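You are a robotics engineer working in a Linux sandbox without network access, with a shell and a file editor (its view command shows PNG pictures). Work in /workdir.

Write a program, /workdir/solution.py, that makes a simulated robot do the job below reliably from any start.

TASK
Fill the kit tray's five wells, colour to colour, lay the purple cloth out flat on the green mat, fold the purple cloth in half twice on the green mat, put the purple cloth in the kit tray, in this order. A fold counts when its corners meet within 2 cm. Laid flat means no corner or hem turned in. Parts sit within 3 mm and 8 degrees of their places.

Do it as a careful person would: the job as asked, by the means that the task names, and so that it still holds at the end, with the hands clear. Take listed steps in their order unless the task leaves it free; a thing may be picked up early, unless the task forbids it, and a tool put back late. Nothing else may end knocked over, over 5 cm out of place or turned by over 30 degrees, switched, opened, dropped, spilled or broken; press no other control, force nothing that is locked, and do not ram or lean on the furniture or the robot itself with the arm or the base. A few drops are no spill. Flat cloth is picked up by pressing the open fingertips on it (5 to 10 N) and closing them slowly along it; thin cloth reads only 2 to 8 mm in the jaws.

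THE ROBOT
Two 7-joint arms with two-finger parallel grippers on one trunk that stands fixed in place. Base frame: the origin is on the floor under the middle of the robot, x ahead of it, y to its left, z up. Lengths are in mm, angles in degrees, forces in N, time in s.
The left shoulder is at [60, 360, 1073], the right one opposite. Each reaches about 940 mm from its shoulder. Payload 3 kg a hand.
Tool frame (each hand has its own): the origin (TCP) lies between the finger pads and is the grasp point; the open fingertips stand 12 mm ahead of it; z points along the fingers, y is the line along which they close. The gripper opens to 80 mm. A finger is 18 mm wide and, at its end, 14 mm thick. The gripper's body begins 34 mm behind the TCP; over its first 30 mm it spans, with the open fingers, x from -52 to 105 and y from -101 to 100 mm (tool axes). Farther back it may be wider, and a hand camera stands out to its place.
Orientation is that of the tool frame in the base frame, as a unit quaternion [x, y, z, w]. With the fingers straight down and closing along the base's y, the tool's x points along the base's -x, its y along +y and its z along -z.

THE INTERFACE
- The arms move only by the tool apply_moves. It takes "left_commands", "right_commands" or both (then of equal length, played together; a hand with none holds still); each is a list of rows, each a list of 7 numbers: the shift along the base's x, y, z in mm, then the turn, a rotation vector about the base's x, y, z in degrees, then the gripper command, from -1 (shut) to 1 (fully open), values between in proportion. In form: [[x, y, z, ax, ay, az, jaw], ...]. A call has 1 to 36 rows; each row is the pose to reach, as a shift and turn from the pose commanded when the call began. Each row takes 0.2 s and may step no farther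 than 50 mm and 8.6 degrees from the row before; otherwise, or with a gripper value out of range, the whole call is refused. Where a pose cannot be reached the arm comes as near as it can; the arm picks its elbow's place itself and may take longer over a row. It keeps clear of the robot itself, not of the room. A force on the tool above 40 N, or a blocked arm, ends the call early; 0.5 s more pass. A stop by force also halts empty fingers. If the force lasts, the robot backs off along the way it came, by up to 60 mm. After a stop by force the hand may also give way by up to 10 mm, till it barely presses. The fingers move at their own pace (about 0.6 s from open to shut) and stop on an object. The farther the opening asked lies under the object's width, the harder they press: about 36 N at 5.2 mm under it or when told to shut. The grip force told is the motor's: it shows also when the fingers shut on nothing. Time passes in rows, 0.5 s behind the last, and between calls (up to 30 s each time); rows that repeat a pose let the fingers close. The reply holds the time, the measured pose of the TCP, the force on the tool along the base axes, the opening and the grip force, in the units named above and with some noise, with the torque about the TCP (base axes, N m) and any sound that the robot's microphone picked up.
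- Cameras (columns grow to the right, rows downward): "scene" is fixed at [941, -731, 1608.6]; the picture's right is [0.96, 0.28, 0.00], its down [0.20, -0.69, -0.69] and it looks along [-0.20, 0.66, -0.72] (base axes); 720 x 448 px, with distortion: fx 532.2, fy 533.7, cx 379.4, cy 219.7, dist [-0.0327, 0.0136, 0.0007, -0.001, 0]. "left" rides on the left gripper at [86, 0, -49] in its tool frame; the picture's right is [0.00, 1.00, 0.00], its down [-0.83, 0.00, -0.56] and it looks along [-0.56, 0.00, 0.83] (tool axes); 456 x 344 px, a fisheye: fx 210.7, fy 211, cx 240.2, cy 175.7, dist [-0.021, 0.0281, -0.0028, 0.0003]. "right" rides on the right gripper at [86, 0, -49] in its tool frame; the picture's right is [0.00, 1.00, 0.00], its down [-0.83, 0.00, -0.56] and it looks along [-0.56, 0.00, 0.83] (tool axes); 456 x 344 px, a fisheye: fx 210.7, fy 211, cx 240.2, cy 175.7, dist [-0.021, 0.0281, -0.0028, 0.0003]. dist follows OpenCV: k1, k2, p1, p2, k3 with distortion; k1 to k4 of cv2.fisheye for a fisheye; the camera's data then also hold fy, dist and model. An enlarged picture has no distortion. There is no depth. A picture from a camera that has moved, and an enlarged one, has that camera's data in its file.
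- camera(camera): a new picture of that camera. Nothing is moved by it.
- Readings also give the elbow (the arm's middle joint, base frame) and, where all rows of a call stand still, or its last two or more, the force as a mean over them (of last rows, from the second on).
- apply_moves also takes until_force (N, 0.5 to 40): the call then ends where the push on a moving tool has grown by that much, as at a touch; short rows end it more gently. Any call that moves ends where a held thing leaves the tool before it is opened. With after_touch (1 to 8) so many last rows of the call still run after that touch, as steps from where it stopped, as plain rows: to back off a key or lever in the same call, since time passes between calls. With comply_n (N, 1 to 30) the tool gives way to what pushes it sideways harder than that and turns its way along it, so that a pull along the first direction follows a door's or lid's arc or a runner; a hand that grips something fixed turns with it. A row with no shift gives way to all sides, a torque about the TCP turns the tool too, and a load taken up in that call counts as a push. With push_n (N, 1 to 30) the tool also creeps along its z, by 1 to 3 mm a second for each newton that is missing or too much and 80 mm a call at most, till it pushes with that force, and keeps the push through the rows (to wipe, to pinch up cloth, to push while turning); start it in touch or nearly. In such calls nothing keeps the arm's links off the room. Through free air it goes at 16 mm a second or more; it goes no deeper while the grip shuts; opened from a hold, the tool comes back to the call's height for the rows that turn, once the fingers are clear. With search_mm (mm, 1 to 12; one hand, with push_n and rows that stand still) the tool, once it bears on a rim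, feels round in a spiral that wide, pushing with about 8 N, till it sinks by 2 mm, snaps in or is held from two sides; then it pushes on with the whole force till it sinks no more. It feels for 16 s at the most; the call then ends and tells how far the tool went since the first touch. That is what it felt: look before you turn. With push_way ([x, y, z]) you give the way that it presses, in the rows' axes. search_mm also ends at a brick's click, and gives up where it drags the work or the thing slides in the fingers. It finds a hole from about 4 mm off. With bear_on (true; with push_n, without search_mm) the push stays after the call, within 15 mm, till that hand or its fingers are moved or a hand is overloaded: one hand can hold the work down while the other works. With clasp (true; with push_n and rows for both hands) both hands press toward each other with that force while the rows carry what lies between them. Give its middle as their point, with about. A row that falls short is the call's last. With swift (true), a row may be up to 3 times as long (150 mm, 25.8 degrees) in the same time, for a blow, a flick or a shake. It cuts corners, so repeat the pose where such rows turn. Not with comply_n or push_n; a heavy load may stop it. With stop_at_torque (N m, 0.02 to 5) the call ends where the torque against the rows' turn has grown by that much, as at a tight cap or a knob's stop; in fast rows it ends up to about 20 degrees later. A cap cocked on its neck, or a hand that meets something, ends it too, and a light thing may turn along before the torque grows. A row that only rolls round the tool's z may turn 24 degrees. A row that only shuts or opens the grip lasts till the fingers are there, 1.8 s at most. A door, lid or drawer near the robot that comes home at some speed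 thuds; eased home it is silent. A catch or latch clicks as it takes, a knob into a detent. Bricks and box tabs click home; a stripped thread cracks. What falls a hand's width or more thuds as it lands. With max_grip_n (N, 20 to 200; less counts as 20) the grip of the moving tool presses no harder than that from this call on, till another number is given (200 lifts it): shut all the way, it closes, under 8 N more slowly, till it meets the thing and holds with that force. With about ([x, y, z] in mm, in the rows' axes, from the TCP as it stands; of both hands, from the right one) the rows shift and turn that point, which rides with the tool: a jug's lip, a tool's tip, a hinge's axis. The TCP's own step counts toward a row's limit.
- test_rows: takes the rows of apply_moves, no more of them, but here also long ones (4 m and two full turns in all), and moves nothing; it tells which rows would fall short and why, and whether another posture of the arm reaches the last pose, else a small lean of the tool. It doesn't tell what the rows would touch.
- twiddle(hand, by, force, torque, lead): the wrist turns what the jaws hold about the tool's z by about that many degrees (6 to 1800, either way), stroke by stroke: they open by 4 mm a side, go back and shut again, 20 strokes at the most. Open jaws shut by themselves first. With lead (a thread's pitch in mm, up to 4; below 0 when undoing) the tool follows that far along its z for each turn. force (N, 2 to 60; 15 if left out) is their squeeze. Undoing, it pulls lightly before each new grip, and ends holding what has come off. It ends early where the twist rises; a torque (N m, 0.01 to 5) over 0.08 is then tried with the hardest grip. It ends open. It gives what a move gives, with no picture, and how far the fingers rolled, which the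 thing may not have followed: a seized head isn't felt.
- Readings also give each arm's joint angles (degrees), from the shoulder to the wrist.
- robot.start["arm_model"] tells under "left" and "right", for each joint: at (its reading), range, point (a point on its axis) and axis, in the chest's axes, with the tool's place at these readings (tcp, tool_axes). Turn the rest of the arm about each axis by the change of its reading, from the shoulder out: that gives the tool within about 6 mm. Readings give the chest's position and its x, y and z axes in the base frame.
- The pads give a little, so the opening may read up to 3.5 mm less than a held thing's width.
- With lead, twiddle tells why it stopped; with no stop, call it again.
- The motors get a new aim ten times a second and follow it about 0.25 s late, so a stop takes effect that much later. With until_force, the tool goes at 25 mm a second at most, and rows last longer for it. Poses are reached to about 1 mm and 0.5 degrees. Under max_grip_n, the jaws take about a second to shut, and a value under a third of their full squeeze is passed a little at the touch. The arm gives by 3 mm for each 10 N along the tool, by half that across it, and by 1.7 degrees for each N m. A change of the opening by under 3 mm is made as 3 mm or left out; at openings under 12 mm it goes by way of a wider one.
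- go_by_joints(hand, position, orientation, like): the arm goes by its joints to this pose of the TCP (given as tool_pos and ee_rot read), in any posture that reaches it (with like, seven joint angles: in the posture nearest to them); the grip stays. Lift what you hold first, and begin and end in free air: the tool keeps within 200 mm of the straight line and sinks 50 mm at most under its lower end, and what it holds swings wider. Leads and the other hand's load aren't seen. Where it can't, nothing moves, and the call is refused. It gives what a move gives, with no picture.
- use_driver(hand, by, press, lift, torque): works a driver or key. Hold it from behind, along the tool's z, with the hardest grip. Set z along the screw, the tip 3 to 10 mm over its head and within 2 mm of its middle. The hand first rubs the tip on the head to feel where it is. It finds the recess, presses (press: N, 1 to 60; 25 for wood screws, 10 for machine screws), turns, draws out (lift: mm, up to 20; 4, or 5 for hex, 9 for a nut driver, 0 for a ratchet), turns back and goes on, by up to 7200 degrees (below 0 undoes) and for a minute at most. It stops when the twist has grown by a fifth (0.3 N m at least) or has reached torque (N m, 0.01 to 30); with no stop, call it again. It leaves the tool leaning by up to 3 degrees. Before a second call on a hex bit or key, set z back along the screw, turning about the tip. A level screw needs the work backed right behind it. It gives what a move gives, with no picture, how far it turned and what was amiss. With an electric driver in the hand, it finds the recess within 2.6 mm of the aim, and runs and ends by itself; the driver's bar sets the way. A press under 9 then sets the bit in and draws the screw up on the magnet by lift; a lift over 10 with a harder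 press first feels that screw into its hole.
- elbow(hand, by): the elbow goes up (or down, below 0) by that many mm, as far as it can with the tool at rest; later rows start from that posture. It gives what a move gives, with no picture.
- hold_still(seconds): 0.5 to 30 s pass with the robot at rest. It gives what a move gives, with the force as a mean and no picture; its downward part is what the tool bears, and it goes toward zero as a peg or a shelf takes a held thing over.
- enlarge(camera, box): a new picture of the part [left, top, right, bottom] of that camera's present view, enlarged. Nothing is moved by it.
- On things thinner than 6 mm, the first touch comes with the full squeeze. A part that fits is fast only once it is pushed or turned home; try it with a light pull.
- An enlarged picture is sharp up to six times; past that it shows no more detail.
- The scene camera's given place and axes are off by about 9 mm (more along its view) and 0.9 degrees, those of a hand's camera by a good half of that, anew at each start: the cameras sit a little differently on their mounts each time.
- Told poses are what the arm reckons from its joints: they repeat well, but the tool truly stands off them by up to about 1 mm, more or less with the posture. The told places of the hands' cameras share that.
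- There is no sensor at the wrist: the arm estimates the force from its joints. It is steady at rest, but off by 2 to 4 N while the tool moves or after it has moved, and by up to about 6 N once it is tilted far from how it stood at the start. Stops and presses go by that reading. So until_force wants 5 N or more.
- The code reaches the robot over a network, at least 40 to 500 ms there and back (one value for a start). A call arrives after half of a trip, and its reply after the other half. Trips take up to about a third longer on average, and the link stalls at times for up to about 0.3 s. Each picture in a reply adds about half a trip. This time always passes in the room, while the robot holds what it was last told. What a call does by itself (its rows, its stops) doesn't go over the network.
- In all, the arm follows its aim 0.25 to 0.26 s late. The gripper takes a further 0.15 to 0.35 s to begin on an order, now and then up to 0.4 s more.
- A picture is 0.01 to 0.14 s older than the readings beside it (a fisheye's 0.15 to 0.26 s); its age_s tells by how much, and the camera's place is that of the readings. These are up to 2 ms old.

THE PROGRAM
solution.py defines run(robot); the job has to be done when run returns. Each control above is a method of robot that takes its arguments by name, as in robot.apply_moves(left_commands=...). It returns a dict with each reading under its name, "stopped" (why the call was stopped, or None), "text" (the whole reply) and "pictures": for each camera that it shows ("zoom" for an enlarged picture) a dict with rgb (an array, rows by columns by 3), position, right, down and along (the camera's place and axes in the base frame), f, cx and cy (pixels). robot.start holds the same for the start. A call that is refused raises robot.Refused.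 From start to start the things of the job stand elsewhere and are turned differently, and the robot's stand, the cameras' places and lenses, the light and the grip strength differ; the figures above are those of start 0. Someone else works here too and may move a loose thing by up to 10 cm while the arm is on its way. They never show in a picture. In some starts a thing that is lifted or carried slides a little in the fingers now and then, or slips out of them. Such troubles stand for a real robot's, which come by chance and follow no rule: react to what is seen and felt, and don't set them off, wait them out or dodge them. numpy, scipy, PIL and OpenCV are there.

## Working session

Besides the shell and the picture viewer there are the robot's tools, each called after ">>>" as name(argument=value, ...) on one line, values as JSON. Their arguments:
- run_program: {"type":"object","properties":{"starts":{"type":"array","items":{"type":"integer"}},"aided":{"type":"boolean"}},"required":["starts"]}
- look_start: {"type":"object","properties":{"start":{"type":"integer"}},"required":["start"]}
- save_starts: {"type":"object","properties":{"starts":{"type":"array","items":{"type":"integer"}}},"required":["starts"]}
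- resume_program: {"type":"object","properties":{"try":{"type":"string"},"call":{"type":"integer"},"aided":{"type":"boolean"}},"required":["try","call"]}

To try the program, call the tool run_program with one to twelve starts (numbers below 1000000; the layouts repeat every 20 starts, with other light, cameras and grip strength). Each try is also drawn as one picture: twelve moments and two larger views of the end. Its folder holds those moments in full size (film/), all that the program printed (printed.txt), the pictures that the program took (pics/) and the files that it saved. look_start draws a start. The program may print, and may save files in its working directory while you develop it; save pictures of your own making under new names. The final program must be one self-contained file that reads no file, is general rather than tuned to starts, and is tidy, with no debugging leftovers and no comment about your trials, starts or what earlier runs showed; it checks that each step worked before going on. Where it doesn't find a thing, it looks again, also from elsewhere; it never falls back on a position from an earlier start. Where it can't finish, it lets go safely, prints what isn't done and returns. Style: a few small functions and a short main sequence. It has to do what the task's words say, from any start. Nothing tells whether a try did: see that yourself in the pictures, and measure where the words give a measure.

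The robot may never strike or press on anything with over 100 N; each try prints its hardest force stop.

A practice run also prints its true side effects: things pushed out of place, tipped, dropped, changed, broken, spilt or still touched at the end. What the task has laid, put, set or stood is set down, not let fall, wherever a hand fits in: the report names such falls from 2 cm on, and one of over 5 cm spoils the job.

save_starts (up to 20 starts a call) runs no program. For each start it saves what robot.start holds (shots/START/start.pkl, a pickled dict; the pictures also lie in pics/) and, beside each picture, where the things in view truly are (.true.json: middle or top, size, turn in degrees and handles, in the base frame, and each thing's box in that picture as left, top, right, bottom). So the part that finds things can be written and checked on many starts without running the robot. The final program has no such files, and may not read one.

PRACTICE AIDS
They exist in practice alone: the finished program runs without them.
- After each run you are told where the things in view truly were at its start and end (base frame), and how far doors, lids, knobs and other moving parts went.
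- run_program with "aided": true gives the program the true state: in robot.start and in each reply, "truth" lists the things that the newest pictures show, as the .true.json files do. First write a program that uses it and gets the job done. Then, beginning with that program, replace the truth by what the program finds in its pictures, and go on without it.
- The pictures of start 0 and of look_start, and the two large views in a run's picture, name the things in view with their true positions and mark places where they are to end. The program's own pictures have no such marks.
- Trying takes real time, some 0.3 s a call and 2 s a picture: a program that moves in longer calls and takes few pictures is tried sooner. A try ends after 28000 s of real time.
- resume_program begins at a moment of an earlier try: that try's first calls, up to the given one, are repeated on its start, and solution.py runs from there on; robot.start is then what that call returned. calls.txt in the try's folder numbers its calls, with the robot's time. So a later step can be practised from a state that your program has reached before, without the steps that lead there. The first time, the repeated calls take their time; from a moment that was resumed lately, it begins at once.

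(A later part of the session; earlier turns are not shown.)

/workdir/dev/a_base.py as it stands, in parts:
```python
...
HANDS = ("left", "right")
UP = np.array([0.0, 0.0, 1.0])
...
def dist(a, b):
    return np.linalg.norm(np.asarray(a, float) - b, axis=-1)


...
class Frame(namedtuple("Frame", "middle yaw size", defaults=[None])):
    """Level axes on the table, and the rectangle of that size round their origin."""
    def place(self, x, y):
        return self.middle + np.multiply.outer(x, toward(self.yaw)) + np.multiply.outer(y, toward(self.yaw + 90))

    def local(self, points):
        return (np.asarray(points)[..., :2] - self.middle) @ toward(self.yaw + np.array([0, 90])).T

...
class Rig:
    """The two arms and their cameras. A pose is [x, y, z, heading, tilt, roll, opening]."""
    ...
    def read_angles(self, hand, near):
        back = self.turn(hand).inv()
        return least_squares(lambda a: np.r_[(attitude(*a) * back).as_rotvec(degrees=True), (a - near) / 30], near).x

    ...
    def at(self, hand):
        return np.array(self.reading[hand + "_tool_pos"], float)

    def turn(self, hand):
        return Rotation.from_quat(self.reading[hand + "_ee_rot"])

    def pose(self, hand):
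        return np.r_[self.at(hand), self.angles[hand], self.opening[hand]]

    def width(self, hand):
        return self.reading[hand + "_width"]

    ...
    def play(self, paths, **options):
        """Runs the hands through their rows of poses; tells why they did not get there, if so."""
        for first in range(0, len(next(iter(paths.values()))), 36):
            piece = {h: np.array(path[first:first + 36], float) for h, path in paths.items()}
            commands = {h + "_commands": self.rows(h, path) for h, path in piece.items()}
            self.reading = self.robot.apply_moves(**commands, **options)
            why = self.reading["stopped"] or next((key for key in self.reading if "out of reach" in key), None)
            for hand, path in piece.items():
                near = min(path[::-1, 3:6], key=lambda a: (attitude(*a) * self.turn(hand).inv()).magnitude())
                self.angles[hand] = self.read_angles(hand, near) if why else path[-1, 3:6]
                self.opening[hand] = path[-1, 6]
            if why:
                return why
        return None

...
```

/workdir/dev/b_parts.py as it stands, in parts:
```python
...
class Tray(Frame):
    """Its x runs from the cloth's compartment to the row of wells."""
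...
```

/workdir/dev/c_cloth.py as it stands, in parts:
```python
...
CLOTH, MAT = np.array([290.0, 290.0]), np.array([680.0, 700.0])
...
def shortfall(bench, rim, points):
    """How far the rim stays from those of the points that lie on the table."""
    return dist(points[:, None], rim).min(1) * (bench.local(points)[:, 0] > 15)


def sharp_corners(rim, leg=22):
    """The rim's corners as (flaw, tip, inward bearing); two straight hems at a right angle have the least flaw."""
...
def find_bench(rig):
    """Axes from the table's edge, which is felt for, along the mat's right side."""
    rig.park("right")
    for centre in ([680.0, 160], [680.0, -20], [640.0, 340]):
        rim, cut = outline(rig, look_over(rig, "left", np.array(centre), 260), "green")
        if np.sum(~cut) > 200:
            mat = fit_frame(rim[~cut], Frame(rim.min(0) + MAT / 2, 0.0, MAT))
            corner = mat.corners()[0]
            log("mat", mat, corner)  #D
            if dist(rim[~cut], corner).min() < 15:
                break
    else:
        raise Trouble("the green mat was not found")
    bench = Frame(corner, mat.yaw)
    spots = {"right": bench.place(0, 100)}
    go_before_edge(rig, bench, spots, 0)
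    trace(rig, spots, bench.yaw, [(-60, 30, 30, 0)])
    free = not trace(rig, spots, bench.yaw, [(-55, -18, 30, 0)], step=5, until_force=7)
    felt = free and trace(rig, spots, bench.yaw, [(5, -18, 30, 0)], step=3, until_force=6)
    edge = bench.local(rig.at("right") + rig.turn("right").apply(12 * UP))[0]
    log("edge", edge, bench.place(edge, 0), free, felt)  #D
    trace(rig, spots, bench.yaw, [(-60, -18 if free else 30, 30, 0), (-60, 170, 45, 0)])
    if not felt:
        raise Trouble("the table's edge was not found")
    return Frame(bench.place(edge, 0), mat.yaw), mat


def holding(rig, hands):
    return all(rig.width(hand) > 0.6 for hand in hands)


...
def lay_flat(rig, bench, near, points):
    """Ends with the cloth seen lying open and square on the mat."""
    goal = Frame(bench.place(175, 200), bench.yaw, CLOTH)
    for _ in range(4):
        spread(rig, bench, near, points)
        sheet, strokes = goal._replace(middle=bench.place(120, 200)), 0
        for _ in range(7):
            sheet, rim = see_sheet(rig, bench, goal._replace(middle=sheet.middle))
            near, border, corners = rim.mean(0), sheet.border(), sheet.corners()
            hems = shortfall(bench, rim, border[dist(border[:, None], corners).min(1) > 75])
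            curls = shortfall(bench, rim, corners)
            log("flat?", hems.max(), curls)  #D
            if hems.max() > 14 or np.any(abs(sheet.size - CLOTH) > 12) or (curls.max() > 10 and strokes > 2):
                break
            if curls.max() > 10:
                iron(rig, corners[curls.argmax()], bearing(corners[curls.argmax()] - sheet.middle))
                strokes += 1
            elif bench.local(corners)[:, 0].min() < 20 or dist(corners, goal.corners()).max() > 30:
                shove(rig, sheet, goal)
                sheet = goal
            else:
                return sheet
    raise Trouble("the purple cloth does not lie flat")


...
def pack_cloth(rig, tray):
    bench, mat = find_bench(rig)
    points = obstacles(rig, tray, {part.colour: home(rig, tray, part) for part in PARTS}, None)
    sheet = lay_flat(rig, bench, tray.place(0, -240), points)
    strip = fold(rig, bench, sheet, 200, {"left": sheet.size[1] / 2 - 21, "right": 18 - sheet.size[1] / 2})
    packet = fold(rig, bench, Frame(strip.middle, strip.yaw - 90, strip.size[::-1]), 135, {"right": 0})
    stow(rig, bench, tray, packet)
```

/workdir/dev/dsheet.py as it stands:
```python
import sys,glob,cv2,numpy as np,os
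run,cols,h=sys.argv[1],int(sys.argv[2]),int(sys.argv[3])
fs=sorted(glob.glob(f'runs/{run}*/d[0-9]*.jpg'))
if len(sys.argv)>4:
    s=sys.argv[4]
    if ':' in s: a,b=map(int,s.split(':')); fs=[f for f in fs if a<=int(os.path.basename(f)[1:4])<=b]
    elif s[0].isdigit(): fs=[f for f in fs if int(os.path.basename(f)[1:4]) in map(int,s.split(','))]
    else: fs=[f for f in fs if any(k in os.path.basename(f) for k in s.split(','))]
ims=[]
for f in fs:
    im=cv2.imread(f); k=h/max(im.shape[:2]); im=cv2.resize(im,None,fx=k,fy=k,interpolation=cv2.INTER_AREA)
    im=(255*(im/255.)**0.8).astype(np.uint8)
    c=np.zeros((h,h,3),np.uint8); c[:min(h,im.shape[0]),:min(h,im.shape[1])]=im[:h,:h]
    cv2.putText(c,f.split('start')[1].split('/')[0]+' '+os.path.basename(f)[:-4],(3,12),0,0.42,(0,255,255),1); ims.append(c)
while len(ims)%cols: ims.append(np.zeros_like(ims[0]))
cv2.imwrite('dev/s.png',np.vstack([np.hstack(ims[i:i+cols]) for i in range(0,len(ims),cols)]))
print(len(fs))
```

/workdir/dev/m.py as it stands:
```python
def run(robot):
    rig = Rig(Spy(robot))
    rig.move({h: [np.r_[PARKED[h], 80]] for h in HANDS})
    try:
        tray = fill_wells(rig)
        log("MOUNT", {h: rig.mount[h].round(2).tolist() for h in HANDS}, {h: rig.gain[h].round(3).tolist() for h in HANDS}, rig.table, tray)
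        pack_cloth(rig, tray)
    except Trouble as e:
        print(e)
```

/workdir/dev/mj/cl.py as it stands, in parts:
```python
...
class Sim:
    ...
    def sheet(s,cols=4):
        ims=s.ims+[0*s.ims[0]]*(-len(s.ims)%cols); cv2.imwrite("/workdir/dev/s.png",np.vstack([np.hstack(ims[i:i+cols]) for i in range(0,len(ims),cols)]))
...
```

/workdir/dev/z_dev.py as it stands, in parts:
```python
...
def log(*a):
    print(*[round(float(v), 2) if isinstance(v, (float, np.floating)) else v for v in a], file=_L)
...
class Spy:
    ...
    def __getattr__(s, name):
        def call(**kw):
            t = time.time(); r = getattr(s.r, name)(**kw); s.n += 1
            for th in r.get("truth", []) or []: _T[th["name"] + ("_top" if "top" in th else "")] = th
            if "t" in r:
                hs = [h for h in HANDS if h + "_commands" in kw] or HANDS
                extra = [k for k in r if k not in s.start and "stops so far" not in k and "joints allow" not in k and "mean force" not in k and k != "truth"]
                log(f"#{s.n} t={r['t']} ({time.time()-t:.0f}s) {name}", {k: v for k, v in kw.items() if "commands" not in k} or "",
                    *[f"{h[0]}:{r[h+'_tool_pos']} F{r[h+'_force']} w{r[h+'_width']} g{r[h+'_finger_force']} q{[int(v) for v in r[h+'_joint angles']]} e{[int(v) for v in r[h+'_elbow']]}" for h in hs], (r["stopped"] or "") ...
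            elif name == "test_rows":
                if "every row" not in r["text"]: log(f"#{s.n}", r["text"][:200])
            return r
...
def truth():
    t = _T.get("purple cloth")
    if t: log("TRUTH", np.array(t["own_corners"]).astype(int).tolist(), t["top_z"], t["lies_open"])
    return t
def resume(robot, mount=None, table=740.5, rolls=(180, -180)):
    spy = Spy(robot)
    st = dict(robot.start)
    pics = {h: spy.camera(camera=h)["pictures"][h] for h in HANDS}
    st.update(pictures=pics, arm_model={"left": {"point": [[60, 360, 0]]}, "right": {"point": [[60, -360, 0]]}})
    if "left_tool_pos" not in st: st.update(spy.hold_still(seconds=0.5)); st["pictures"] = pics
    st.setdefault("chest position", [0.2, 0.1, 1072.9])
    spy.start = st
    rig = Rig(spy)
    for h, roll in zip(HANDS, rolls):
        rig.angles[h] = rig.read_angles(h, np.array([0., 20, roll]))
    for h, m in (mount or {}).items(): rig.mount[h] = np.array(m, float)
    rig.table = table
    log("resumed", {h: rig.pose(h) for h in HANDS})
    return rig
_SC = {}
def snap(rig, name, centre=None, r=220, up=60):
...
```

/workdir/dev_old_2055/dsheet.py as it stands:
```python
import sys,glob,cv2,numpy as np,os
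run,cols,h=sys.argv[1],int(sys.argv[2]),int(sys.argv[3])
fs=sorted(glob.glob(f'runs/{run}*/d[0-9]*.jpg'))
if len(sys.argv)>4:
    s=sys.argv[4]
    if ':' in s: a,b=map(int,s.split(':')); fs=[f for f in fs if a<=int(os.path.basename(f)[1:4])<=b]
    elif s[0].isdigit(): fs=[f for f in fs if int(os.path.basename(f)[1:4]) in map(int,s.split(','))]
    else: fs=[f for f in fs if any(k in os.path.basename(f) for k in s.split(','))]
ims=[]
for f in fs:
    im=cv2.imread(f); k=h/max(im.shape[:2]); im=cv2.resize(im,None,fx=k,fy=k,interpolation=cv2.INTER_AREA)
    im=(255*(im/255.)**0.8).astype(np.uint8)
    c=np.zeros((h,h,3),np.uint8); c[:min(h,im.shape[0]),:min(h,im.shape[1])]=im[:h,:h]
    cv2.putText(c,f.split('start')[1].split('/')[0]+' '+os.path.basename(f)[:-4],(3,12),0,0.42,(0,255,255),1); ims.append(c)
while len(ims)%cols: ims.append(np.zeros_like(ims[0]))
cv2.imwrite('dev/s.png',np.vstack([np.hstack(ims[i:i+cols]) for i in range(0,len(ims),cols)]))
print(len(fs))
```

```bash
cd /workdir; for s in 2 3; do sed -n '1,/MOUNT/p' runs/049_start$s/log.txt | grep -v -e '^#' -e saved | cut -c1-170; done; sed -n '1,/MOUNT/p' runs/049_start3/log.txt | grep -v "apply_moves\|saved\|refit\|ring\|rise\|depth\|plan\|calib" | cut -c1-200 | head -20;  sed -n '1,/MOUNT/p' runs/049_start2/log.txt | awk '{print $1,$2,$4}' | grep '^#' | tr '\n' ' ' | sed 's/apply_moves//g' | cut -c1-1800
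```

```text
calib left [  -4.32    5.6    -6.1    -0.15   -0.14    0.28  740.45  775.87 -110.1    -0.07] 0.2 4
calib right [  -2.07    0.79   -3.52    0.29   -0.49   -0.05  741.55  776.38 -110.57    0.15] 0.12 4
plan green [ 591.96  -16.03  781.54  -27.11   36.   -180.     52.2 ] 12.35 [ 872.17 -124.32  785.55   16.18   36.   -180.     45.2 ]
refit green [-0.07  0.37  0.3 ] [ 0. -0.  1.] 0.85
rise 80
refit green [-0.38 -0.55  0.  ] [0.01 0.01 1.  ] 0.98
ring [ 871.79 -124.58] [ 872.17 -124.32] foot [ -0.38  -0.55 -40.  ] [0.01 0.01 1.  ]
depth 17.15
plan orange [ 631.2  -275.91  787.55   38.38   40.   -180.     54.09] 16.77 [ 871.94  -35.32  791.55   11.8    40.   -180.     47.09]
refit orange [-0.21  0.04  0.52] [-0. -0.  1.] 0.98
rise 60
refit orange [-0.03 -0.61 -0.13] [-0.01  0.    1.  ] 0.95
ring [871.66 -35.55] [871.94 -35.32] foot [ -0.03  -0.61 -46.13] [-0.01  0.    1.  ]
depth 16.38
plan blue [ 614.44  -90.    806.48   -9.03   36.   -180.     46.2 ] 12.37 [ 872.06  -81.32  810.55   48.94   36.   -180.     39.2 ]
refit blue [ 1.59 -1.05 -0.12] [ 0. -0.  1.] 0.89
rise 50
refit blue [ 0.35 -0.47 -0.13] [0.01 0.01 1.  ] 0.97
ring [872.05 -81.63] [872.06 -81.32] foot [  0.35  -0.47 -65.13] [0.01 0.01 1.  ]
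depth 17.48
plan None None -inf None
plan red [ 594.93 -139.18  787.54  -47.57   30.   -180.     32.  ] 13.44 [ 872.35 -195.32  791.55   36.46   30.   -180.     25.  ]
refit red [ 1.42  0.09 -0.04] [ 0. -0.  1.] 0.57
rise 50
refit red [ 0.64 -0.32  0.01] [-0.01 -0.01  1.  ] 0.93
ring [ 871.81 -195.64] [ 872.35 -195.32] foot [  0.64  -0.32 -45.99] [-0.01 -0.01  1.  ]
depth 16.14
plan yellow [ 596.09 -188.98  811.58   17.7    32.   -180.     40.  ] 48.28 [ 872.27 -163.32  815.55   53.61   32.   -180.     33.  ]
refit yellow [0.98 0.27 0.05] [-0. -0.  1.] 0.94
rise 40
refit yellow [0.36 0.21 0.  ] [-0.   -0.02  1.  ] 0.94
ring [ 872.01 -163.73] [ 872.27 -163.32] foot [  0.36   0.21 -70.  ] [-0.   -0.02  1.  ]
depth 16.35
MOUNT {'left': [-4.32, 5.6, -6.1, -0.15, -0.14, 0.28], 'right': [-2.07, 0.79, -3.52, 0.29, -0.49, -0.05]} {'left': [1.109, 1.0, 0.962], 'right': [0.987, 1.0, 1.036]} 741.
calib left [  -0.67   -3.85   -9.04   -0.04    0.65   -0.09  740.35  774.25 -111.     -0.33] 0.95 4
calib right [   5.81    1.17    9.21   -0.1     0.32   -0.2   740.97  776.52 -111.07    0.03] 0.34 4
plan green [ 577.73  -22.89  780.97  -31.93   36.   -180.     52.2 ] 13.2 [ 872.28 -125.02  784.97   16.14   36.   -180.     45.2 ]
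refit green [0.22 0.61 0.23] [ 0. -0.  1.] 0.8
rise 80
refit green [ 0.83 -0.16 -0.07] [0.01 0.01 1.  ] 0.97
ring [ 872.45 -125.64] [ 872.28 -125.02] foot [  0.83  -0.16 -40.07] [0.01 0.01 1.  ]
depth 17.34
plan orange [ 648.17 -293.44  787.     36.46   40.   -180.     54.09] 0.13 [ 872.23  -36.02  790.97   -8.25   40.   -180.     47.09]
refit orange [0.93 0.27 0.5 ] [-0. -0.  1.] 0.98
rise 60
refit orange [-0.54  0.5   0.12] [-0.02 -0.    1.  ] 0.97
ring [872.18 -36.39] [872.23 -36.02] foot [ -0.54   0.5  -45.88] [-0.02 -0.    1.  ]
depth 17.55
plan blue [ 600.85  -92.46  805.93   11.32   36.   -180.     46.2 ] 13.95 [ 872.26  -82.02  809.97   48.89   36.   -180.     39.2 ]
refit blue [ 2.49 -0.68 -0.19] [ 0. -0.  1.] 0.91
rise 40
refit blue [-0.08 -0.31 -0.35] [0.02 0.02 1.  ] 0.97
ring [872.19 -82.4 ] [872.26 -82.02] foot [ -0.08  -0.31 -65.35] [0.02 0.02 1.  ]
depth 17.12
plan red [ 597.59 -148.23  786.96  -28.5    30.   -180.     32.  ] 14.44 [ 872.31 -196.02  790.97   36.42   30.   -180.     25.  ]
refit red [ 1.44  1.93 -0.05] [ 0. -0.  1.] 0.58
rise 50
refit red [ 1.56  0.7  -0.03] [-0. -0.  1.] 0.89
ring [ 872.03 -196.59] [ 872.31 -196.02] foot [  1.56   0.7  -46.03] [-0. -0.  1.]
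depth 15.9
plan yellow [ 597.18 -222.03  811.03   14.41   32.   -180.     40.  ] 55.62 [ 872.29 -164.02  814.97   53.57   32.   -180.     33.  ]
refit yellow [0.03 1.9  0.07] [-0. -0.  1.] 0.93
rise 40
refit yellow [ 0.93  0.45 -0.01] [-0.01 -0.01  1.  ] 0.93
ring [ 872.41 -164.58] [ 872.29 -164.02] foot [  0.93   0.45 -70.01] [-0.01 -0.01  1.  ]
depth 16.08
MOUNT {'left': [-0.67, -3.85, -9.04, -0.04, 0.65, -0.09], 'right': [5.81, 1.17, 9.21, -0.1, 0.32, -0.2]} {'left': [0.989, 1.0, 1.091], 'right': [0.994, 1.0, 1.06]} 740.97
#5 t=12.4 (3s) go_by_joints {'hand': 'right', 'position': [560.0, -380.0, 1050.0], 'like': [0, 0, 0, 120, 0, 75, -170], 'orientation': [-0.984807753012208, 6.030208312509488e-17, -0.17364817766693041,
#16 t=33.1 (4s) go_by_joints {'hand': 'left', 'position': [520.0, 560.0, 1050.0], 'like': [0, 0, 0, 120, 0, 75, -170], 'orientation': [0.9650374464787909, 0.19633908751608528, 0.17016213920821213, -0.
#71 right hand would fall short: row 20, 21, 22, 23, 24 (row 20: joint 6 at its end (1 is at the shoulder); short by 40.0 mm and 5.0 degrees; another posture of the arm reaches the last pose)
#72 right hand would fall short: row 20, 21, 22, 23, 24 (row 20: joint 6 at its end (1 is at the shoulder); short by 38.0 mm and 6.0 degrees; another posture of the arm reaches the last pose)
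#73 right hand would fall short: row 20, 21, 22, 23, 24 (row 20: joint 6 at its end (1 is at the shoulder); short by 41.0 mm and 7.0 degrees; another posture of the arm reaches the last pose)
#74 right hand would fall short: row 20, 21, 22, 23, 24 (row 20: joint 6 at its end (1 is at the shoulder); short by 41.0 mm and 5.0 degrees; another posture of the arm reaches the last pose)
#75 right hand would fall short: row 20, 21, 22, 23, 24 (row 20: joint 5, 6 at its end (1 is at the shoulder); short by 34.0 mm and 5.0 degrees; another posture of the arm reaches the last pose)
#76 right hand would fall short: row 20, 21, 22, 23, 24, 25 (row 20: joint 6 at its end (1 is at the shoulder); short by 8.0 mm and 2.0 degrees; another posture of the arm reaches the last pose)
#77 right hand would fall short: row 20, 21, 22, 23, 24 (row 20: joint 6 at its end (1 is at the shoulder); short by 40.0 mm and 4.0 degrees; another posture of the arm reaches the last pose)
#78 right hand would fall short: row 20, 21, 22, 23, 24 (row 20: joint 6 at its end (1 is at the shoulder); short by 39.0 mm and 5.0 degrees; another posture of the arm reaches the last pose)
#79 right hand would fall short: row 20, 21, 22, 23, 24 (row 20: joint 6 at its end (1 is at the shoulder); short by 41.0 mm and 7.0 degrees; another posture of the arm reaches the last pose)
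#80 right hand would fall short: row 20, 21, 22, 23, 24 (row 20: joint 6 at its end (1 is at the shoulder); short by 40.0 mm and 3.0 degrees; another posture of the arm reaches the last pose)
#81 right hand would fall short: row 20, 21, 22, 23, 24 (row 20: joint 6 at its end (1 is at the shoulder); short by 39.0 mm and 5.0 degrees; another posture of the arm reaches the last pose)
#82 right hand would fall short: row 20, 21, 22, 23, 24 (row 20: joint 6 at its end (1 is at the shoulder); short by 42.0 mm and 6.0 degrees; another posture of the arm reaches the last pose)
#83 right hand would fall short: row 20, 21, 22, 23, 24 (row 20: joint 6 at its end (1 is at the shoulder); short by 38.0 mm and 3.0 degrees; another posture of the arm reaches the last pose)
#84 right hand would fall short: row 20, 21, 22, 23, 24 (row 20: joint 6 at its end (1 is at the shoulder); short by 40.0 mm and 4.0 degrees; another posture of the arm reaches the last pose)
#135 right hand would fall short: row 29, 30, 31 (row 29: joint 2, 7 at its end (1 is at the shoulder); short by 19.0 mm and 4.0 degrees; another posture of the arm reaches the last pose)
#156 right hand would fall short: row 18, 19, 20 (row 18: joint 2, 7 at its end (1 is at the shoulder); short by 24.0 mm and 4.0 degrees; another posture of the arm reaches the last pose)
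MOUNT {'left': [-0.67, -3.85, -9.04, -0.04, 0.65, -0.09], 'right': [5.81, 1.17, 9.21, -0.1, 0.32, -0.2]} {'left': [0.989, 1.0, 1.091], 'right': [0.994, 1.0, 1.06]} 740.97 Tray(middle=array([ 776.52, -
#1 t=7.2  #2 t=10.0  #5 t=14.1 go_by_joints #6 t=18.9  #9 t=24.5  #11 t=29.1  #13 t=33.4  #15 t=35.7  #16 t=39.7 go_by_joints #17 t=42.9  #19 t=47.4  #21 t=51.4  #23 t=55.6  #25 t=60.4  #27 t=64.9  #29 t=70.4  #32 t=75.6  #34 t=78.6  #35 t=80.6  #36 t=83.0  #37 t=86.7  #38 t=88.1  #41 t=91.9  #42 t=95.3  #43 t=97.5  #44 t=100.1  #45 t=102.5  #47 t=106.8  #50 t=112.4  #52 t=115.9  #53 t=117.9  #54 t=120.3  #55 t=124.2  #56 t=125.6  #59 t=129.3  #60 t=132.6  #61 t=134.8  #62 t=137.5  #63 t=140.1  #65 t=144.1  #67 t=149.3  #69 t=154.8  #71 t=158.6  #73 t=163.4  #75 t=167.0  #77 t=172.6  #80 t=177.5  #82 t=180.5  #83 t=182.4  #84 t=184.8  #85 t=188.2  #86 t=189.7  #89 t=193.4  #90 t=196.7  #91 t=198.7  #92 t=201.1  #93 t=204.3  #95 t=208.0  #97 t=212.9  #99 t=217.0  #101 t=220.7  #103 t=225.3  #105 t=228.9  #107 t=234.6  #109 t=238.8  #111 t=242.5  #113 right would #115 t=248.4  #117 t=251.2  #118 t=253.2  #119 t=255.6  #120 t=259.6  #121 t=261.0  #124 t=264.7  #125 t=268.0  #126 t=270.0  #127 t=272.5  #128 t=275.1  #130 t=278.7  #132 right would #134 t=283.7  #136 t=286.4  #137 t=288.4  #138 t=290.8  #139 t=294.0  #140 t=295.4  #143 t=299.2  #144 t=302.3  #145 t=304.3  #146 t=306.7  
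```

```bash
cd /workdir; cat > dev/mkres.py <<'EOF'
"usage: mkres.py run:call ...  -> dev/r_tab.py"
import sys, re, numpy as np
from numpy import array
tab = {}
for a in sys.argv[1:]:
    run, call = a.split(':'); call = int(call)
    t = float([l for l in open(f'runs/{run}/calls.txt') if l.split()[0] == str(call)][0].split()[1])
    L = open(f'runs/{run}/log.txt').read().split('\n')
    m = [l for l in L if l.startswith('MOUNT')]
    d = dict(call=call)
    if m:
        g = re.match(r"MOUNT (\{.*?\}) (\{.*?\}) ([\d.]+) Tray\(middle=(array\(.*?\)), yaw=(?:np.float64\()?([-\d.e]+)", m[-1])
        d.update(mount=eval(g[1]), gain=eval(g[2]), table=float(g[3]), tray=(eval(g[4]).tolist(), float(g[5])))
    b = [l for l in L if l.startswith('BENCH')]
    if b: d['bench'] = eval(b[-1][6:])
    tab[t] = d
open('dev/r_tab.py', 'w').write(f"RES = {tab!r}\n")
print({t: d['call'] for t, d in tab.items()})
EOF
python3 - <<'EOF'
import re
p='/workdir/dev/z_dev.py'; s=open(p).read()
a=s.index('def resume('); b=s.index('_SC = {}')
s=s[:a]+'''def resume(robot, rolls=(180, -180)):
    spy = Spy(robot)
    st = dict(robot.start)
    if "t" not in st: st.update(spy.hold_still(seconds=0.5))
    d = RES[min(RES, key=lambda t: abs(t - st["t"]))]; spy.n += d["call"]
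    pics = {h: spy.camera(camera=h)["pictures"][h] for h in HANDS}
    st.update(pictures=pics, arm_model={"left": {"point": [[60, 360, 0]]}, "right": {"point": [[60, -360, 0]]}})
    st.setdefault("chest position", [0.2, 0.1, 1072.9])
    spy.start = st
    rig = Rig(spy)
    for h, roll in zip(HANDS, rolls):
        rig.angles[h] = rig.read_angles(h, np.array([0., 20, roll]))
        if rig.opening[h] < 7: rig.opening[h] = 0
    tray = bench = None
    if "mount" in d:
        for h in HANDS: rig.mount[h], rig.gain[h] = np.array(d["mount"][h]), np.array(d["gain"][h])
        rig.table = d["table"]; tray = Tray(np.array(d["tray"][0]), d["tray"][1])
        log_mount(rig, tray)
    if "bench" in d:
        bench = Frame(np.array(d["bench"][:2]), d["bench"][2]); log_bench(bench)
    log("resumed", {h: rig.pose(h) for h in HANDS})
    return rig, tray, bench
def log_mount(rig, tray):
    log("MOUNT", {h: rig.mount[h].round(2).tolist() for h in HANDS}, {h: rig.gain[h].round(3).tolist() for h in HANDS}, float(rig.table), tray)
def log_bench(bench):
    log("BENCH", [round(float(v), 2) for v in (*bench.middle, bench.yaw)])
'''+s[b:]
s=s.replace('''{k: v for k, v in kw.items() if "commands" not in k} or ""''','''{k: v for k, v in kw.items() if k not in ("left_commands", "right_commands", "push_way", "like", "orientation", "position")} or ""''')
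open(p,'w').write(s)
p='/workdir/dev/c_cloth.py'; s=open(p).read()
s=s.replace('''edge = bench.local(rig.at("right") + rig.turn("right").apply(12 * UP))[0]''','''edge = bench.local(rig.at("right") + rig.turn("right").apply([[0, -14, 12], [0, 14, 12]]))[:, 0].max()''')
s=s.replace('''    return Frame(bench.place(edge, 0), mat.yaw), mat
''','''    log_bench(Frame(bench.place(edge, 0), mat.yaw))  #D
    return Frame(bench.place(edge, 0), mat.yaw)
''')
s=s.replace("bench, mat = find_bench(rig)","bench = find_bench(rig)")
s=s.replace('''            curls = shortfall(bench, rim, corners)
            log("flat?", hems.max(), curls)  #D
            if hems.max() > 14 or np.any(abs(sheet.size - CLOTH) > 12) or (curls.max() > 10 and strokes > 2):''','''            curls = shortfall(bench, rim, corners)
            for flaw, tip, _ in sharp_corners(rim):
                curls[(dist(corners, tip) < 18) & (flaw < 6)] = 0
            log("flat?", hems.max(), shortfall(bench, rim, corners), curls); truth()  #D
            if hems.max() > 14 or sheet.size.min() < 0.92 * CLOTH.min() or (curls.max() > 10 and strokes > 2):''')
s=s.replace("return all(rig.width(hand) > 0.6 for hand in hands)","return all(rig.width(hand) > 1.1 for hand in hands)")
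open(p,'w').write(s)
EOF
cat > dev/mk.sh <<'EOF'
cd /workdir; cat dev/a_base.py dev/b_parts.py dev/c_cloth.py dev/z_dev.py dev/r_tab.py ${1:-dev/m.py} > solution.py && python3 -c "import ast;ast.parse(open('solution.py').read())"; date
EOF
cat > dev/m_r.py <<'EOF'
def run(robot):
    rig, tray, bench = resume(robot)
    try:
        pack_cloth(rig, tray)
    except Trouble as e:
        print(e)
EOF
python3 dev/mkres.py 049_start2:146 049_start3:170 049_start4:179 049_start16:128; sh dev/mk.sh dev/m_r.py
```

```text
{306.7: 146, 278.1: 170, 279.2: 179, 202.9: 128}
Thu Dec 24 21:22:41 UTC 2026
```

>>> resume_program(try="049_start3", call=170, aided=true)

```text
start 3: the program ran to its end; ended at 668 s after 148 calls; force stops 0; side effects: none; picture: runs/050_start3/film.png
truly, at the start (base frame, mm): air bulb middle [648.0, -292.0, 784.0], turned -116.0 degrees; pocket spray middle [602.0, -92.0, 790.0], turned -114.0 degrees; gel pot middle [577.0, -22.0, 763.0], turned -103.0 degrees; key brush middle [597.0, -219.0, 781.0], turned -74.0 degrees; lens pen middle [599.0, -146.0, 773.0], turned -68.0 degrees; purple cloth middle [796.0, -354.0, 760.0], its own corners [[742.0, -428.0, 742.0], [810.0, -380.0, 741.0], [921.0, -359.0, 741.0], [690.0, -272.0, 741.0]], 31% lying open; green mat top [885.0, 360.0, 740.0], turned -90.0 degrees; kit tray top [745.0, -110.0, 744.0], turned -90.0 degrees; portable drive middle [660.0, -510.0, 748.0], turned -86.0 degrees; flat mailing box left front ear middle [644.0, -601.0, 741.0], turned to -0.0 degrees (shut 90.0, open 0.0); usb hub middle [800.0, -510.0, 749.0], turned -95.0 degrees; flat mailing box left side middle [740.0, -601.0, 741.0], turned to 0.0 degrees (shut 90.0, open 0.0)
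truly, at the end (base frame, mm): air bulb middle [871.0, -35.0, 788.0], turned -161.0 degrees; pocket spray middle [872.0, -81.0, 794.0], turned -77.0 degrees; gel pot middle [872.0, -124.0, 767.0], turned -54.0 degrees; key brush middle [871.0, -163.0, 785.0], turned -36.0 degrees; lens pen middle [872.0, -195.0, 777.0], turned -3.0 degrees; purple cloth middle [741.0, -121.0, 753.0], its own corners [[677.0, -155.0, 758.0], [688.0, -176.0, 770.0], [671.0, -184.0, 745.0], [667.0, -173.0, 747.0]], 24% lying open; green mat top [885.0, 360.0, 740.0], turned -90.0 degrees; kit tray top [745.0, -110.0, 744.0], turned -90.0 degrees; kit tray middle [776.0, -110.0, 753.0], turned -90.0 degrees; blue t-shirt middle [804.0, 554.0, 786.0], its own corners (two of the hem, then the upper outer ends) [[902.0, 511.0, 742.0], [870.0, 530.0, 741.0], [900.0, 594.0, 770.0], [900.0, 579.0, 744.0]], the middle of its top edge [745.0, 576.0, 819.0], 12% lying open; portable drive middle [660.0, -510.0, 748.0], turned -86.0 degrees; usb hub middle [800.0, -510.0, 749.0], turned -95.0 degrees
truly, parts that move: flat mailing box left front ear turns from 90 (shut) to 0 (open) degrees: -0 at the start, -0 to -0 on the way, -0 at the end; flat mailing box left side turns from 90 (shut) to 0 (open) degrees: 0 at the start, 0 to 0 on the way, 0 at the end; flat mailing box left back ear turns from 90 (shut) to 0 (open) degrees: 0 at the start, 0 to 0 on the way, 0 at the end; flat mailing box left lid wing turns from 90 (shut) to 0 (open) degrees: 0 at the start, 0 to 0 on the way, 0 at the end; flat mailing box inner wall turns from 90 (shut) to 0 (open) degrees: 0 at the start, 0 to 0 on the way, 0 at the end; flat mailing box wall top turns from 90 (shut) to 0 (open) degrees: -0 at the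 start, -0 to -0 on the way, -0 at the end; flat mailing box front wall turns from 90 (shut) to 0 (open) degrees: -0 at the start, -0 to -0 on the way, -0 at the end
```

>>> resume_program(try="049_start16", call=128, aided=true)

```text
start 16: the program ran to its end; ended at 540 s after 116 calls; force stops 0; side effects: none; picture: runs/051_start16/film.png
truly, at the start (base frame, mm): air bulb middle [671.0, -316.0, 784.0], turned -86.0 degrees; pocket spray middle [566.0, -100.0, 790.0], turned -84.0 degrees; gel pot middle [599.0, 0.0, 763.0], turned -67.0 degrees; key brush middle [586.0, -217.0, 781.0], turned -84.0 degrees; lens pen middle [613.0, -56.0, 773.0], turned -98.0 degrees; purple cloth middle [796.0, -354.0, 760.0], its own corners [[742.0, -428.0, 742.0], [810.0, -381.0, 741.0], [921.0, -359.0, 741.0], [690.0, -273.0, 741.0]], 31% lying open; green mat top [885.0, 360.0, 740.0], turned -90.0 degrees; kit tray top [745.0, -110.0, 744.0], turned -90.0 degrees; portable drive middle [660.0, -510.0, 748.0], turned -86.0 degrees; flat mailing box left front ear middle [643.0, -601.0, 741.0], turned to -0.0 degrees (shut 90.0, open 0.0); flat mailing box left side middle [740.0, -601.0, 741.0], turned to 0.0 degrees (shut 90.0, open 0.0); usb hub middle [800.0, -510.0, 749.0], turned -95.0 degrees; flat mailing box inner wall middle [594.0, -725.0, 741.0], turned to 0.0 degrees (shut 90.0, open 0.0); flat mailing box wall top middle [620.0, -725.0, 741.0], turned to -0.0 degrees (shut 90.0, open 0.0); flat mailing box front wall middle [646.0, -725.0, 741.0], turned to -0.0 degrees (shut 90.0, open 0.0)
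truly, at the end (base frame, mm): air bulb middle [872.0, -36.0, 788.0], turned -98.0 degrees; pocket spray middle [872.0, -82.0, 794.0], turned -53.0 degrees; gel pot middle [872.0, -125.0, 767.0], turned 0.0 degrees; key brush middle [872.0, -164.0, 785.0], turned -46.0 degrees; lens pen middle [872.0, -196.0, 777.0], turned -90.0 degrees; purple cloth middle [654.0, 214.0, 746.0], its own corners [[736.0, 59.0, 741.0], [519.0, 165.0, 752.0], [514.0, 288.0, 742.0], [746.0, 239.0, 741.0]], 54% lying open; green mat top [885.0, 360.0, 740.0], turned -90.0 degrees; kit tray top [745.0, -110.0, 744.0], turned -90.0 degrees; portable drive middle [660.0, -510.0, 748.0], turned -86.0 degrees; flat mailing box left front ear middle [643.0, -601.0, 741.0], turned to -0.0 degrees (shut 90.0, open 0.0); usb hub middle [800.0, -510.0, 749.0], turned -95.0 degrees; flat mailing box left side middle [740.0, -601.0, 741.0], turned to 0.0 degrees (shut 90.0, open 0.0)
truly, parts that move: flat mailing box left front ear turns from 90 (shut) to 0 (open) degrees: -0 at the start, -0 to -0 on the way, -0 at the end; flat mailing box left side turns from 90 (shut) to 0 (open) degrees: 0 at the start, 0 to 0 on the way, 0 at the end; flat mailing box inner wall turns from 90 (shut) to 0 (open) degrees: 0 at the start, 0 to 0 on the way, 0 at the end; flat mailing box wall top turns from 90 (shut) to 0 (open) degrees: -0 at the start, -0 to -0 on the way, -0 at the end; flat mailing box front wall turns from 90 (shut) to 0 (open) degrees: -0 at the start, -0 to -0 on the way, -0 at the end; flat mailing box left back ear turns from 90 (shut) to 0 (open) degrees: 0 at the start, 0 to 0 on the way, 0 at the end; flat mailing box left lid wing turns from 90 (shut) to 0 (open) degrees: 0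 at the start, 0 to 0 on the way, 0 at the end
the purple cloth does not lie flat
```

```bash
cd /workdir; for r in 050_start3 051_start16; do echo == $r;  grep -v -e '^#' -e MOUNT -e resumed runs/$r/log.txt | tr '\n' '|' | sed 's/saved //g; s/|d0/\nd0/g; s/  */ /g' | cut -c1-330; echo; done; python3 dev/dsheet.py 050_start3 5 400 see,laid
```

```text
== 050_start3
mat Frame(middle=array([895.33, 360.27]), yaw=np.float64(-0.41204568156861726), size=array([680., 700.])) [552.83 12.73]|edge -22.95 [529.88 12.89] True stopped in row 12 (right hand): the force on the tool changed by as much as was asked; the commanded pose now lies on the row's line, as far along as the tool got|BENCH [529.88,
d001_see|corner 3.69 [ 694.81 -275.77] -22.82 right [ 723.38 -287.8 753.97 6.22 0. -60.96 30. ]
d002_corner|refined [ 691.18 -273.98] -23.31|spread None
d003_see|sheet [581.77 213.21] 15.65 [290. 275.08] [[479, 41], [758, 119], [684, 384], [405, 306]]|flat? 20.31 [ 0. 9.18 12.99 0. ] [0. 9.18 0. 0. ]|TRUTH [[520, 52, 736], [521, 320, 649], [641, 363, 741], [732, 164, 752]] 759.0 0.71
d004_see|corner 10.24 [744.63 115.68] 126.99 left [725.98 140.44 753.97 -18.23 0. -55.22 30. ]
d005_corner|refined [750.17 121.44] 126.28|spread None
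d006_see|sheet [616.47 204.24] 42.9 [280.08 278.33] [[608, 6], [813, 197], [624, 401], [419, 210]]|flat? 3.36 [2.79 0.86 2.62 0. ] [0. 0.86 0. 0. ]|TRUTH [[626, 408, 741], [520, 216, 620], [613, 8, 741], [817, 204, 741]] 750.0 0.82
d007_see|sheet [700.55 205.44] 3.25 [287.78 283.45] [[564, 55], [852, 72], [836, 355], [548, 338]]|flat? 6.14 [11.18 1.27 3.48 2.95] [0. 1.27 0. 0. ]|TRUTH [[839, 361, 741], [546, 344, 749], [576, 54, 741], [856, 76, 741]] 749.0 0.97
d008_see|sheet [706.59 209.84] 1.2 [286.43 285.98] [[566, 63], [852, 69], [846, 355], [560, 349]]|flat? 5.48 [9.89 2.8 4.35 1.69] [0. 2.8 0. 0. ]|TRUTH [[852, 360, 741], [557, 355, 750], [577, 62, 741], [857, 76, 741]] 750.0 0.96
d009_see|sheet [654.85 215.25] 0.77 [286.43 282.96] [[513, 71], [799, 75], [796, 358], [509, 354]]
d010_see|sheet [650.55 212.92] 0.58 [286.43 284.37] [[508, 69], [795, 72], [792, 356], [505, 353]]
d011_shut
d012_shut
d013_laid|laid left [575.37 364.43] [505.89 354.44] [523.68 333.33] [69.41 10.49]
d014_laid|laid right [563.73 82.51] [508.8 68.48] [526.4 86.33] [54.83 14.43]
d015_see|sheet [636.04 220.19] -2.25 [143.2 294.6] [[558, 75], [701, 70], [713, 364], [570, 370]]|folded True [5.99 8.63] [ 9.34 12.98] [0.09 1.64 1.24 1.08] 2.81
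d016_see|sheet [706.91 145.87] -1.82 [294.73 143.19] [[557, 78], [851, 69], [856, 212], [561, 222]]
d017_see|sheet [654.53 146.4 ] -0.63 [294.6 142.23] [[506, 76], [801, 73], [802, 215], [508, 219]]
d018_shut
d019_laid|laid right [588.69 69.66] [506.45 76.42] [526.85 147.88] [82.28 -6.17]
d020_see|sheet [652.83 143.57] 1.66 [151.45 146.46] [[579, 68], [730, 72], [726, 218], [575, 214]]|folded True [10.15 3.25] [14.17 7.31] [6.03 0.7 5.12 2.74] 6.03
d021_see|sheet [659.01 119.21] -45.48 [151.01 147. ] [[553, 121], [659, 13], [764, 116], [658, 224]]
d022_see|sheet [603.78 120.36] -44.85 [149.76 148.43] [[498, 120], [604, 14], [709, 120], [603, 225]]
d023_shut
d024_see|sheet [ 741.22 -119.88] 0.35 [160.04 139.01] [[661, -189], [821, -188], [820, -49], [660, -50]]|stowed [-120.06 -80.56] [46.17 71.02]|

== 051_start16
mat Frame(middle=array([893.95, 369.96]), yaw=np.float64(0.06920453672632652), size=array([680., 700.])) [554.37 19.55]|edge -24.32 [530.05 19.52] True stopped in row 12 (right hand): the force on the tool changed by as much as was asked; the commanded pose now lies on the row's line, as far along as the tool got|BENCH [530.05, 
d001_see|corner 3.73 [ 691.79 -275.29] -22.36 right [ 720.46 -287.08 752.73 6.31 0. -61.33 30. ]
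d002_corner|refined [ 691.99 -274.28] -24.19|spread None
d003_see|sheet [586.26 227.51] 14.84 [290. 275.48] [[481, 57], [761, 131], [691, 397], [410, 323]]|flat? 17.59 [ 0. 9.84 32.24 0. ] [ 0. 9.84 32.24 0. ]|TRUTH [[522, 65, 738], [524, 336, 654], [618, 350, 741], [732, 174, 749]] 757.0 0.69
d004_see|corner 9.27 [745.78 125.83] 125.7 left [727.69 151. 752.73 -17.38 0. -53.07 30. ]
d005_corner|refined [750.38 129.5 ] 125.7|spread None
d006_see|sheet [622.95 211.44] 41.31 [275.79 282.72] [[612, 14], [819, 196], [633, 408], [426, 226]]|flat? 8.57 [4.46 0.26 4.39 0. ] [0. 0. 0. 0.]|TRUTH [[632, 410, 742], [523, 217, 627], [615, 14, 741], [832, 206, 741]] 752.0 0.84
d007_see|sheet [699.72 208.8 ] 8.42 [284.12 284.62] [[580, 47], [861, 88], [819, 370], [538, 328]]|flat? 14.11 [5.26 0.33 6.58 0. ] [0. 0. 0. 0.]|TRUTH [[816, 373, 742], [528, 329, 748], [583, 46, 741], [867, 87, 741]] 752.0 0.97
d008_see|corner 3.5 [585.06 49.44] 55.65 left [602.55 75.03 752.73 -27.71 0. 6.64 30. ]
d009_corner|refined [583.44 47.25] 54.45
d010_see|corner 4.95 [584.12 46.39] 54.08 left [604.65 74.73 752.73 -27.64 0. 8.28 38. ]
d011_corner|refined [582.02 45.24] 53.5
d012_see|corner 5.43 [582.71 49.05] 52.88 left [606.85 80.95 752.73 -27.03 0. 10.09 46. ]
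d013_corner|refined [581.93 46.4 ] 52.66
d014_see|corner 5.92 [580.83 48.86] 51.38 left [602.67 76.2 752.73 -27.6 0. 11.02 38. ]
d015_corner|refined [581.17 45.82] 52.62
d016_see|corner 5.15 [581.49 47.18] 51.98 left [609.21 82.63 752.73 -26.79 0. 11.23 60. ]
d017_corner|refined [579.62 45.39] 51.09|spread None
d018_see|sheet [685.37 325.77] 4.39 [242.83 290. ] [[575, 171], [817, 190], [795, 479], [553, 461]]|flat? 174.13 [ 16.15 12.1 207.08 137.36] [ 16.15 12.1 207.08 137.36]|TRUTH [[494, 156, 714], [591, 310, 762], [764, 230, 751], [580, 206, 743]] 778.0 0.41
d019_see|corner 3.74 [597.38 331.2 ] -67.88 left [609.06 302.49 752.73 -5.97 0. 151.91 30. ]
d020_corner|refined [593.67 332.78] -64.51|spread None
d021_see|sheet [661.17 197.17] -25.45 [258.19 184.32] [[504, 169], [738, 58], [817, 224], [584, 335]]|flat? 24.56 [ 0. 6.86 5.77 45.8 ] [ 0. 0. 5.77 45.8 ]|TRUTH [[736, 59, 741], [519, 165, 752], [514, 288, 742], [746, 239, 741]] 778.0 0.54|

18
```

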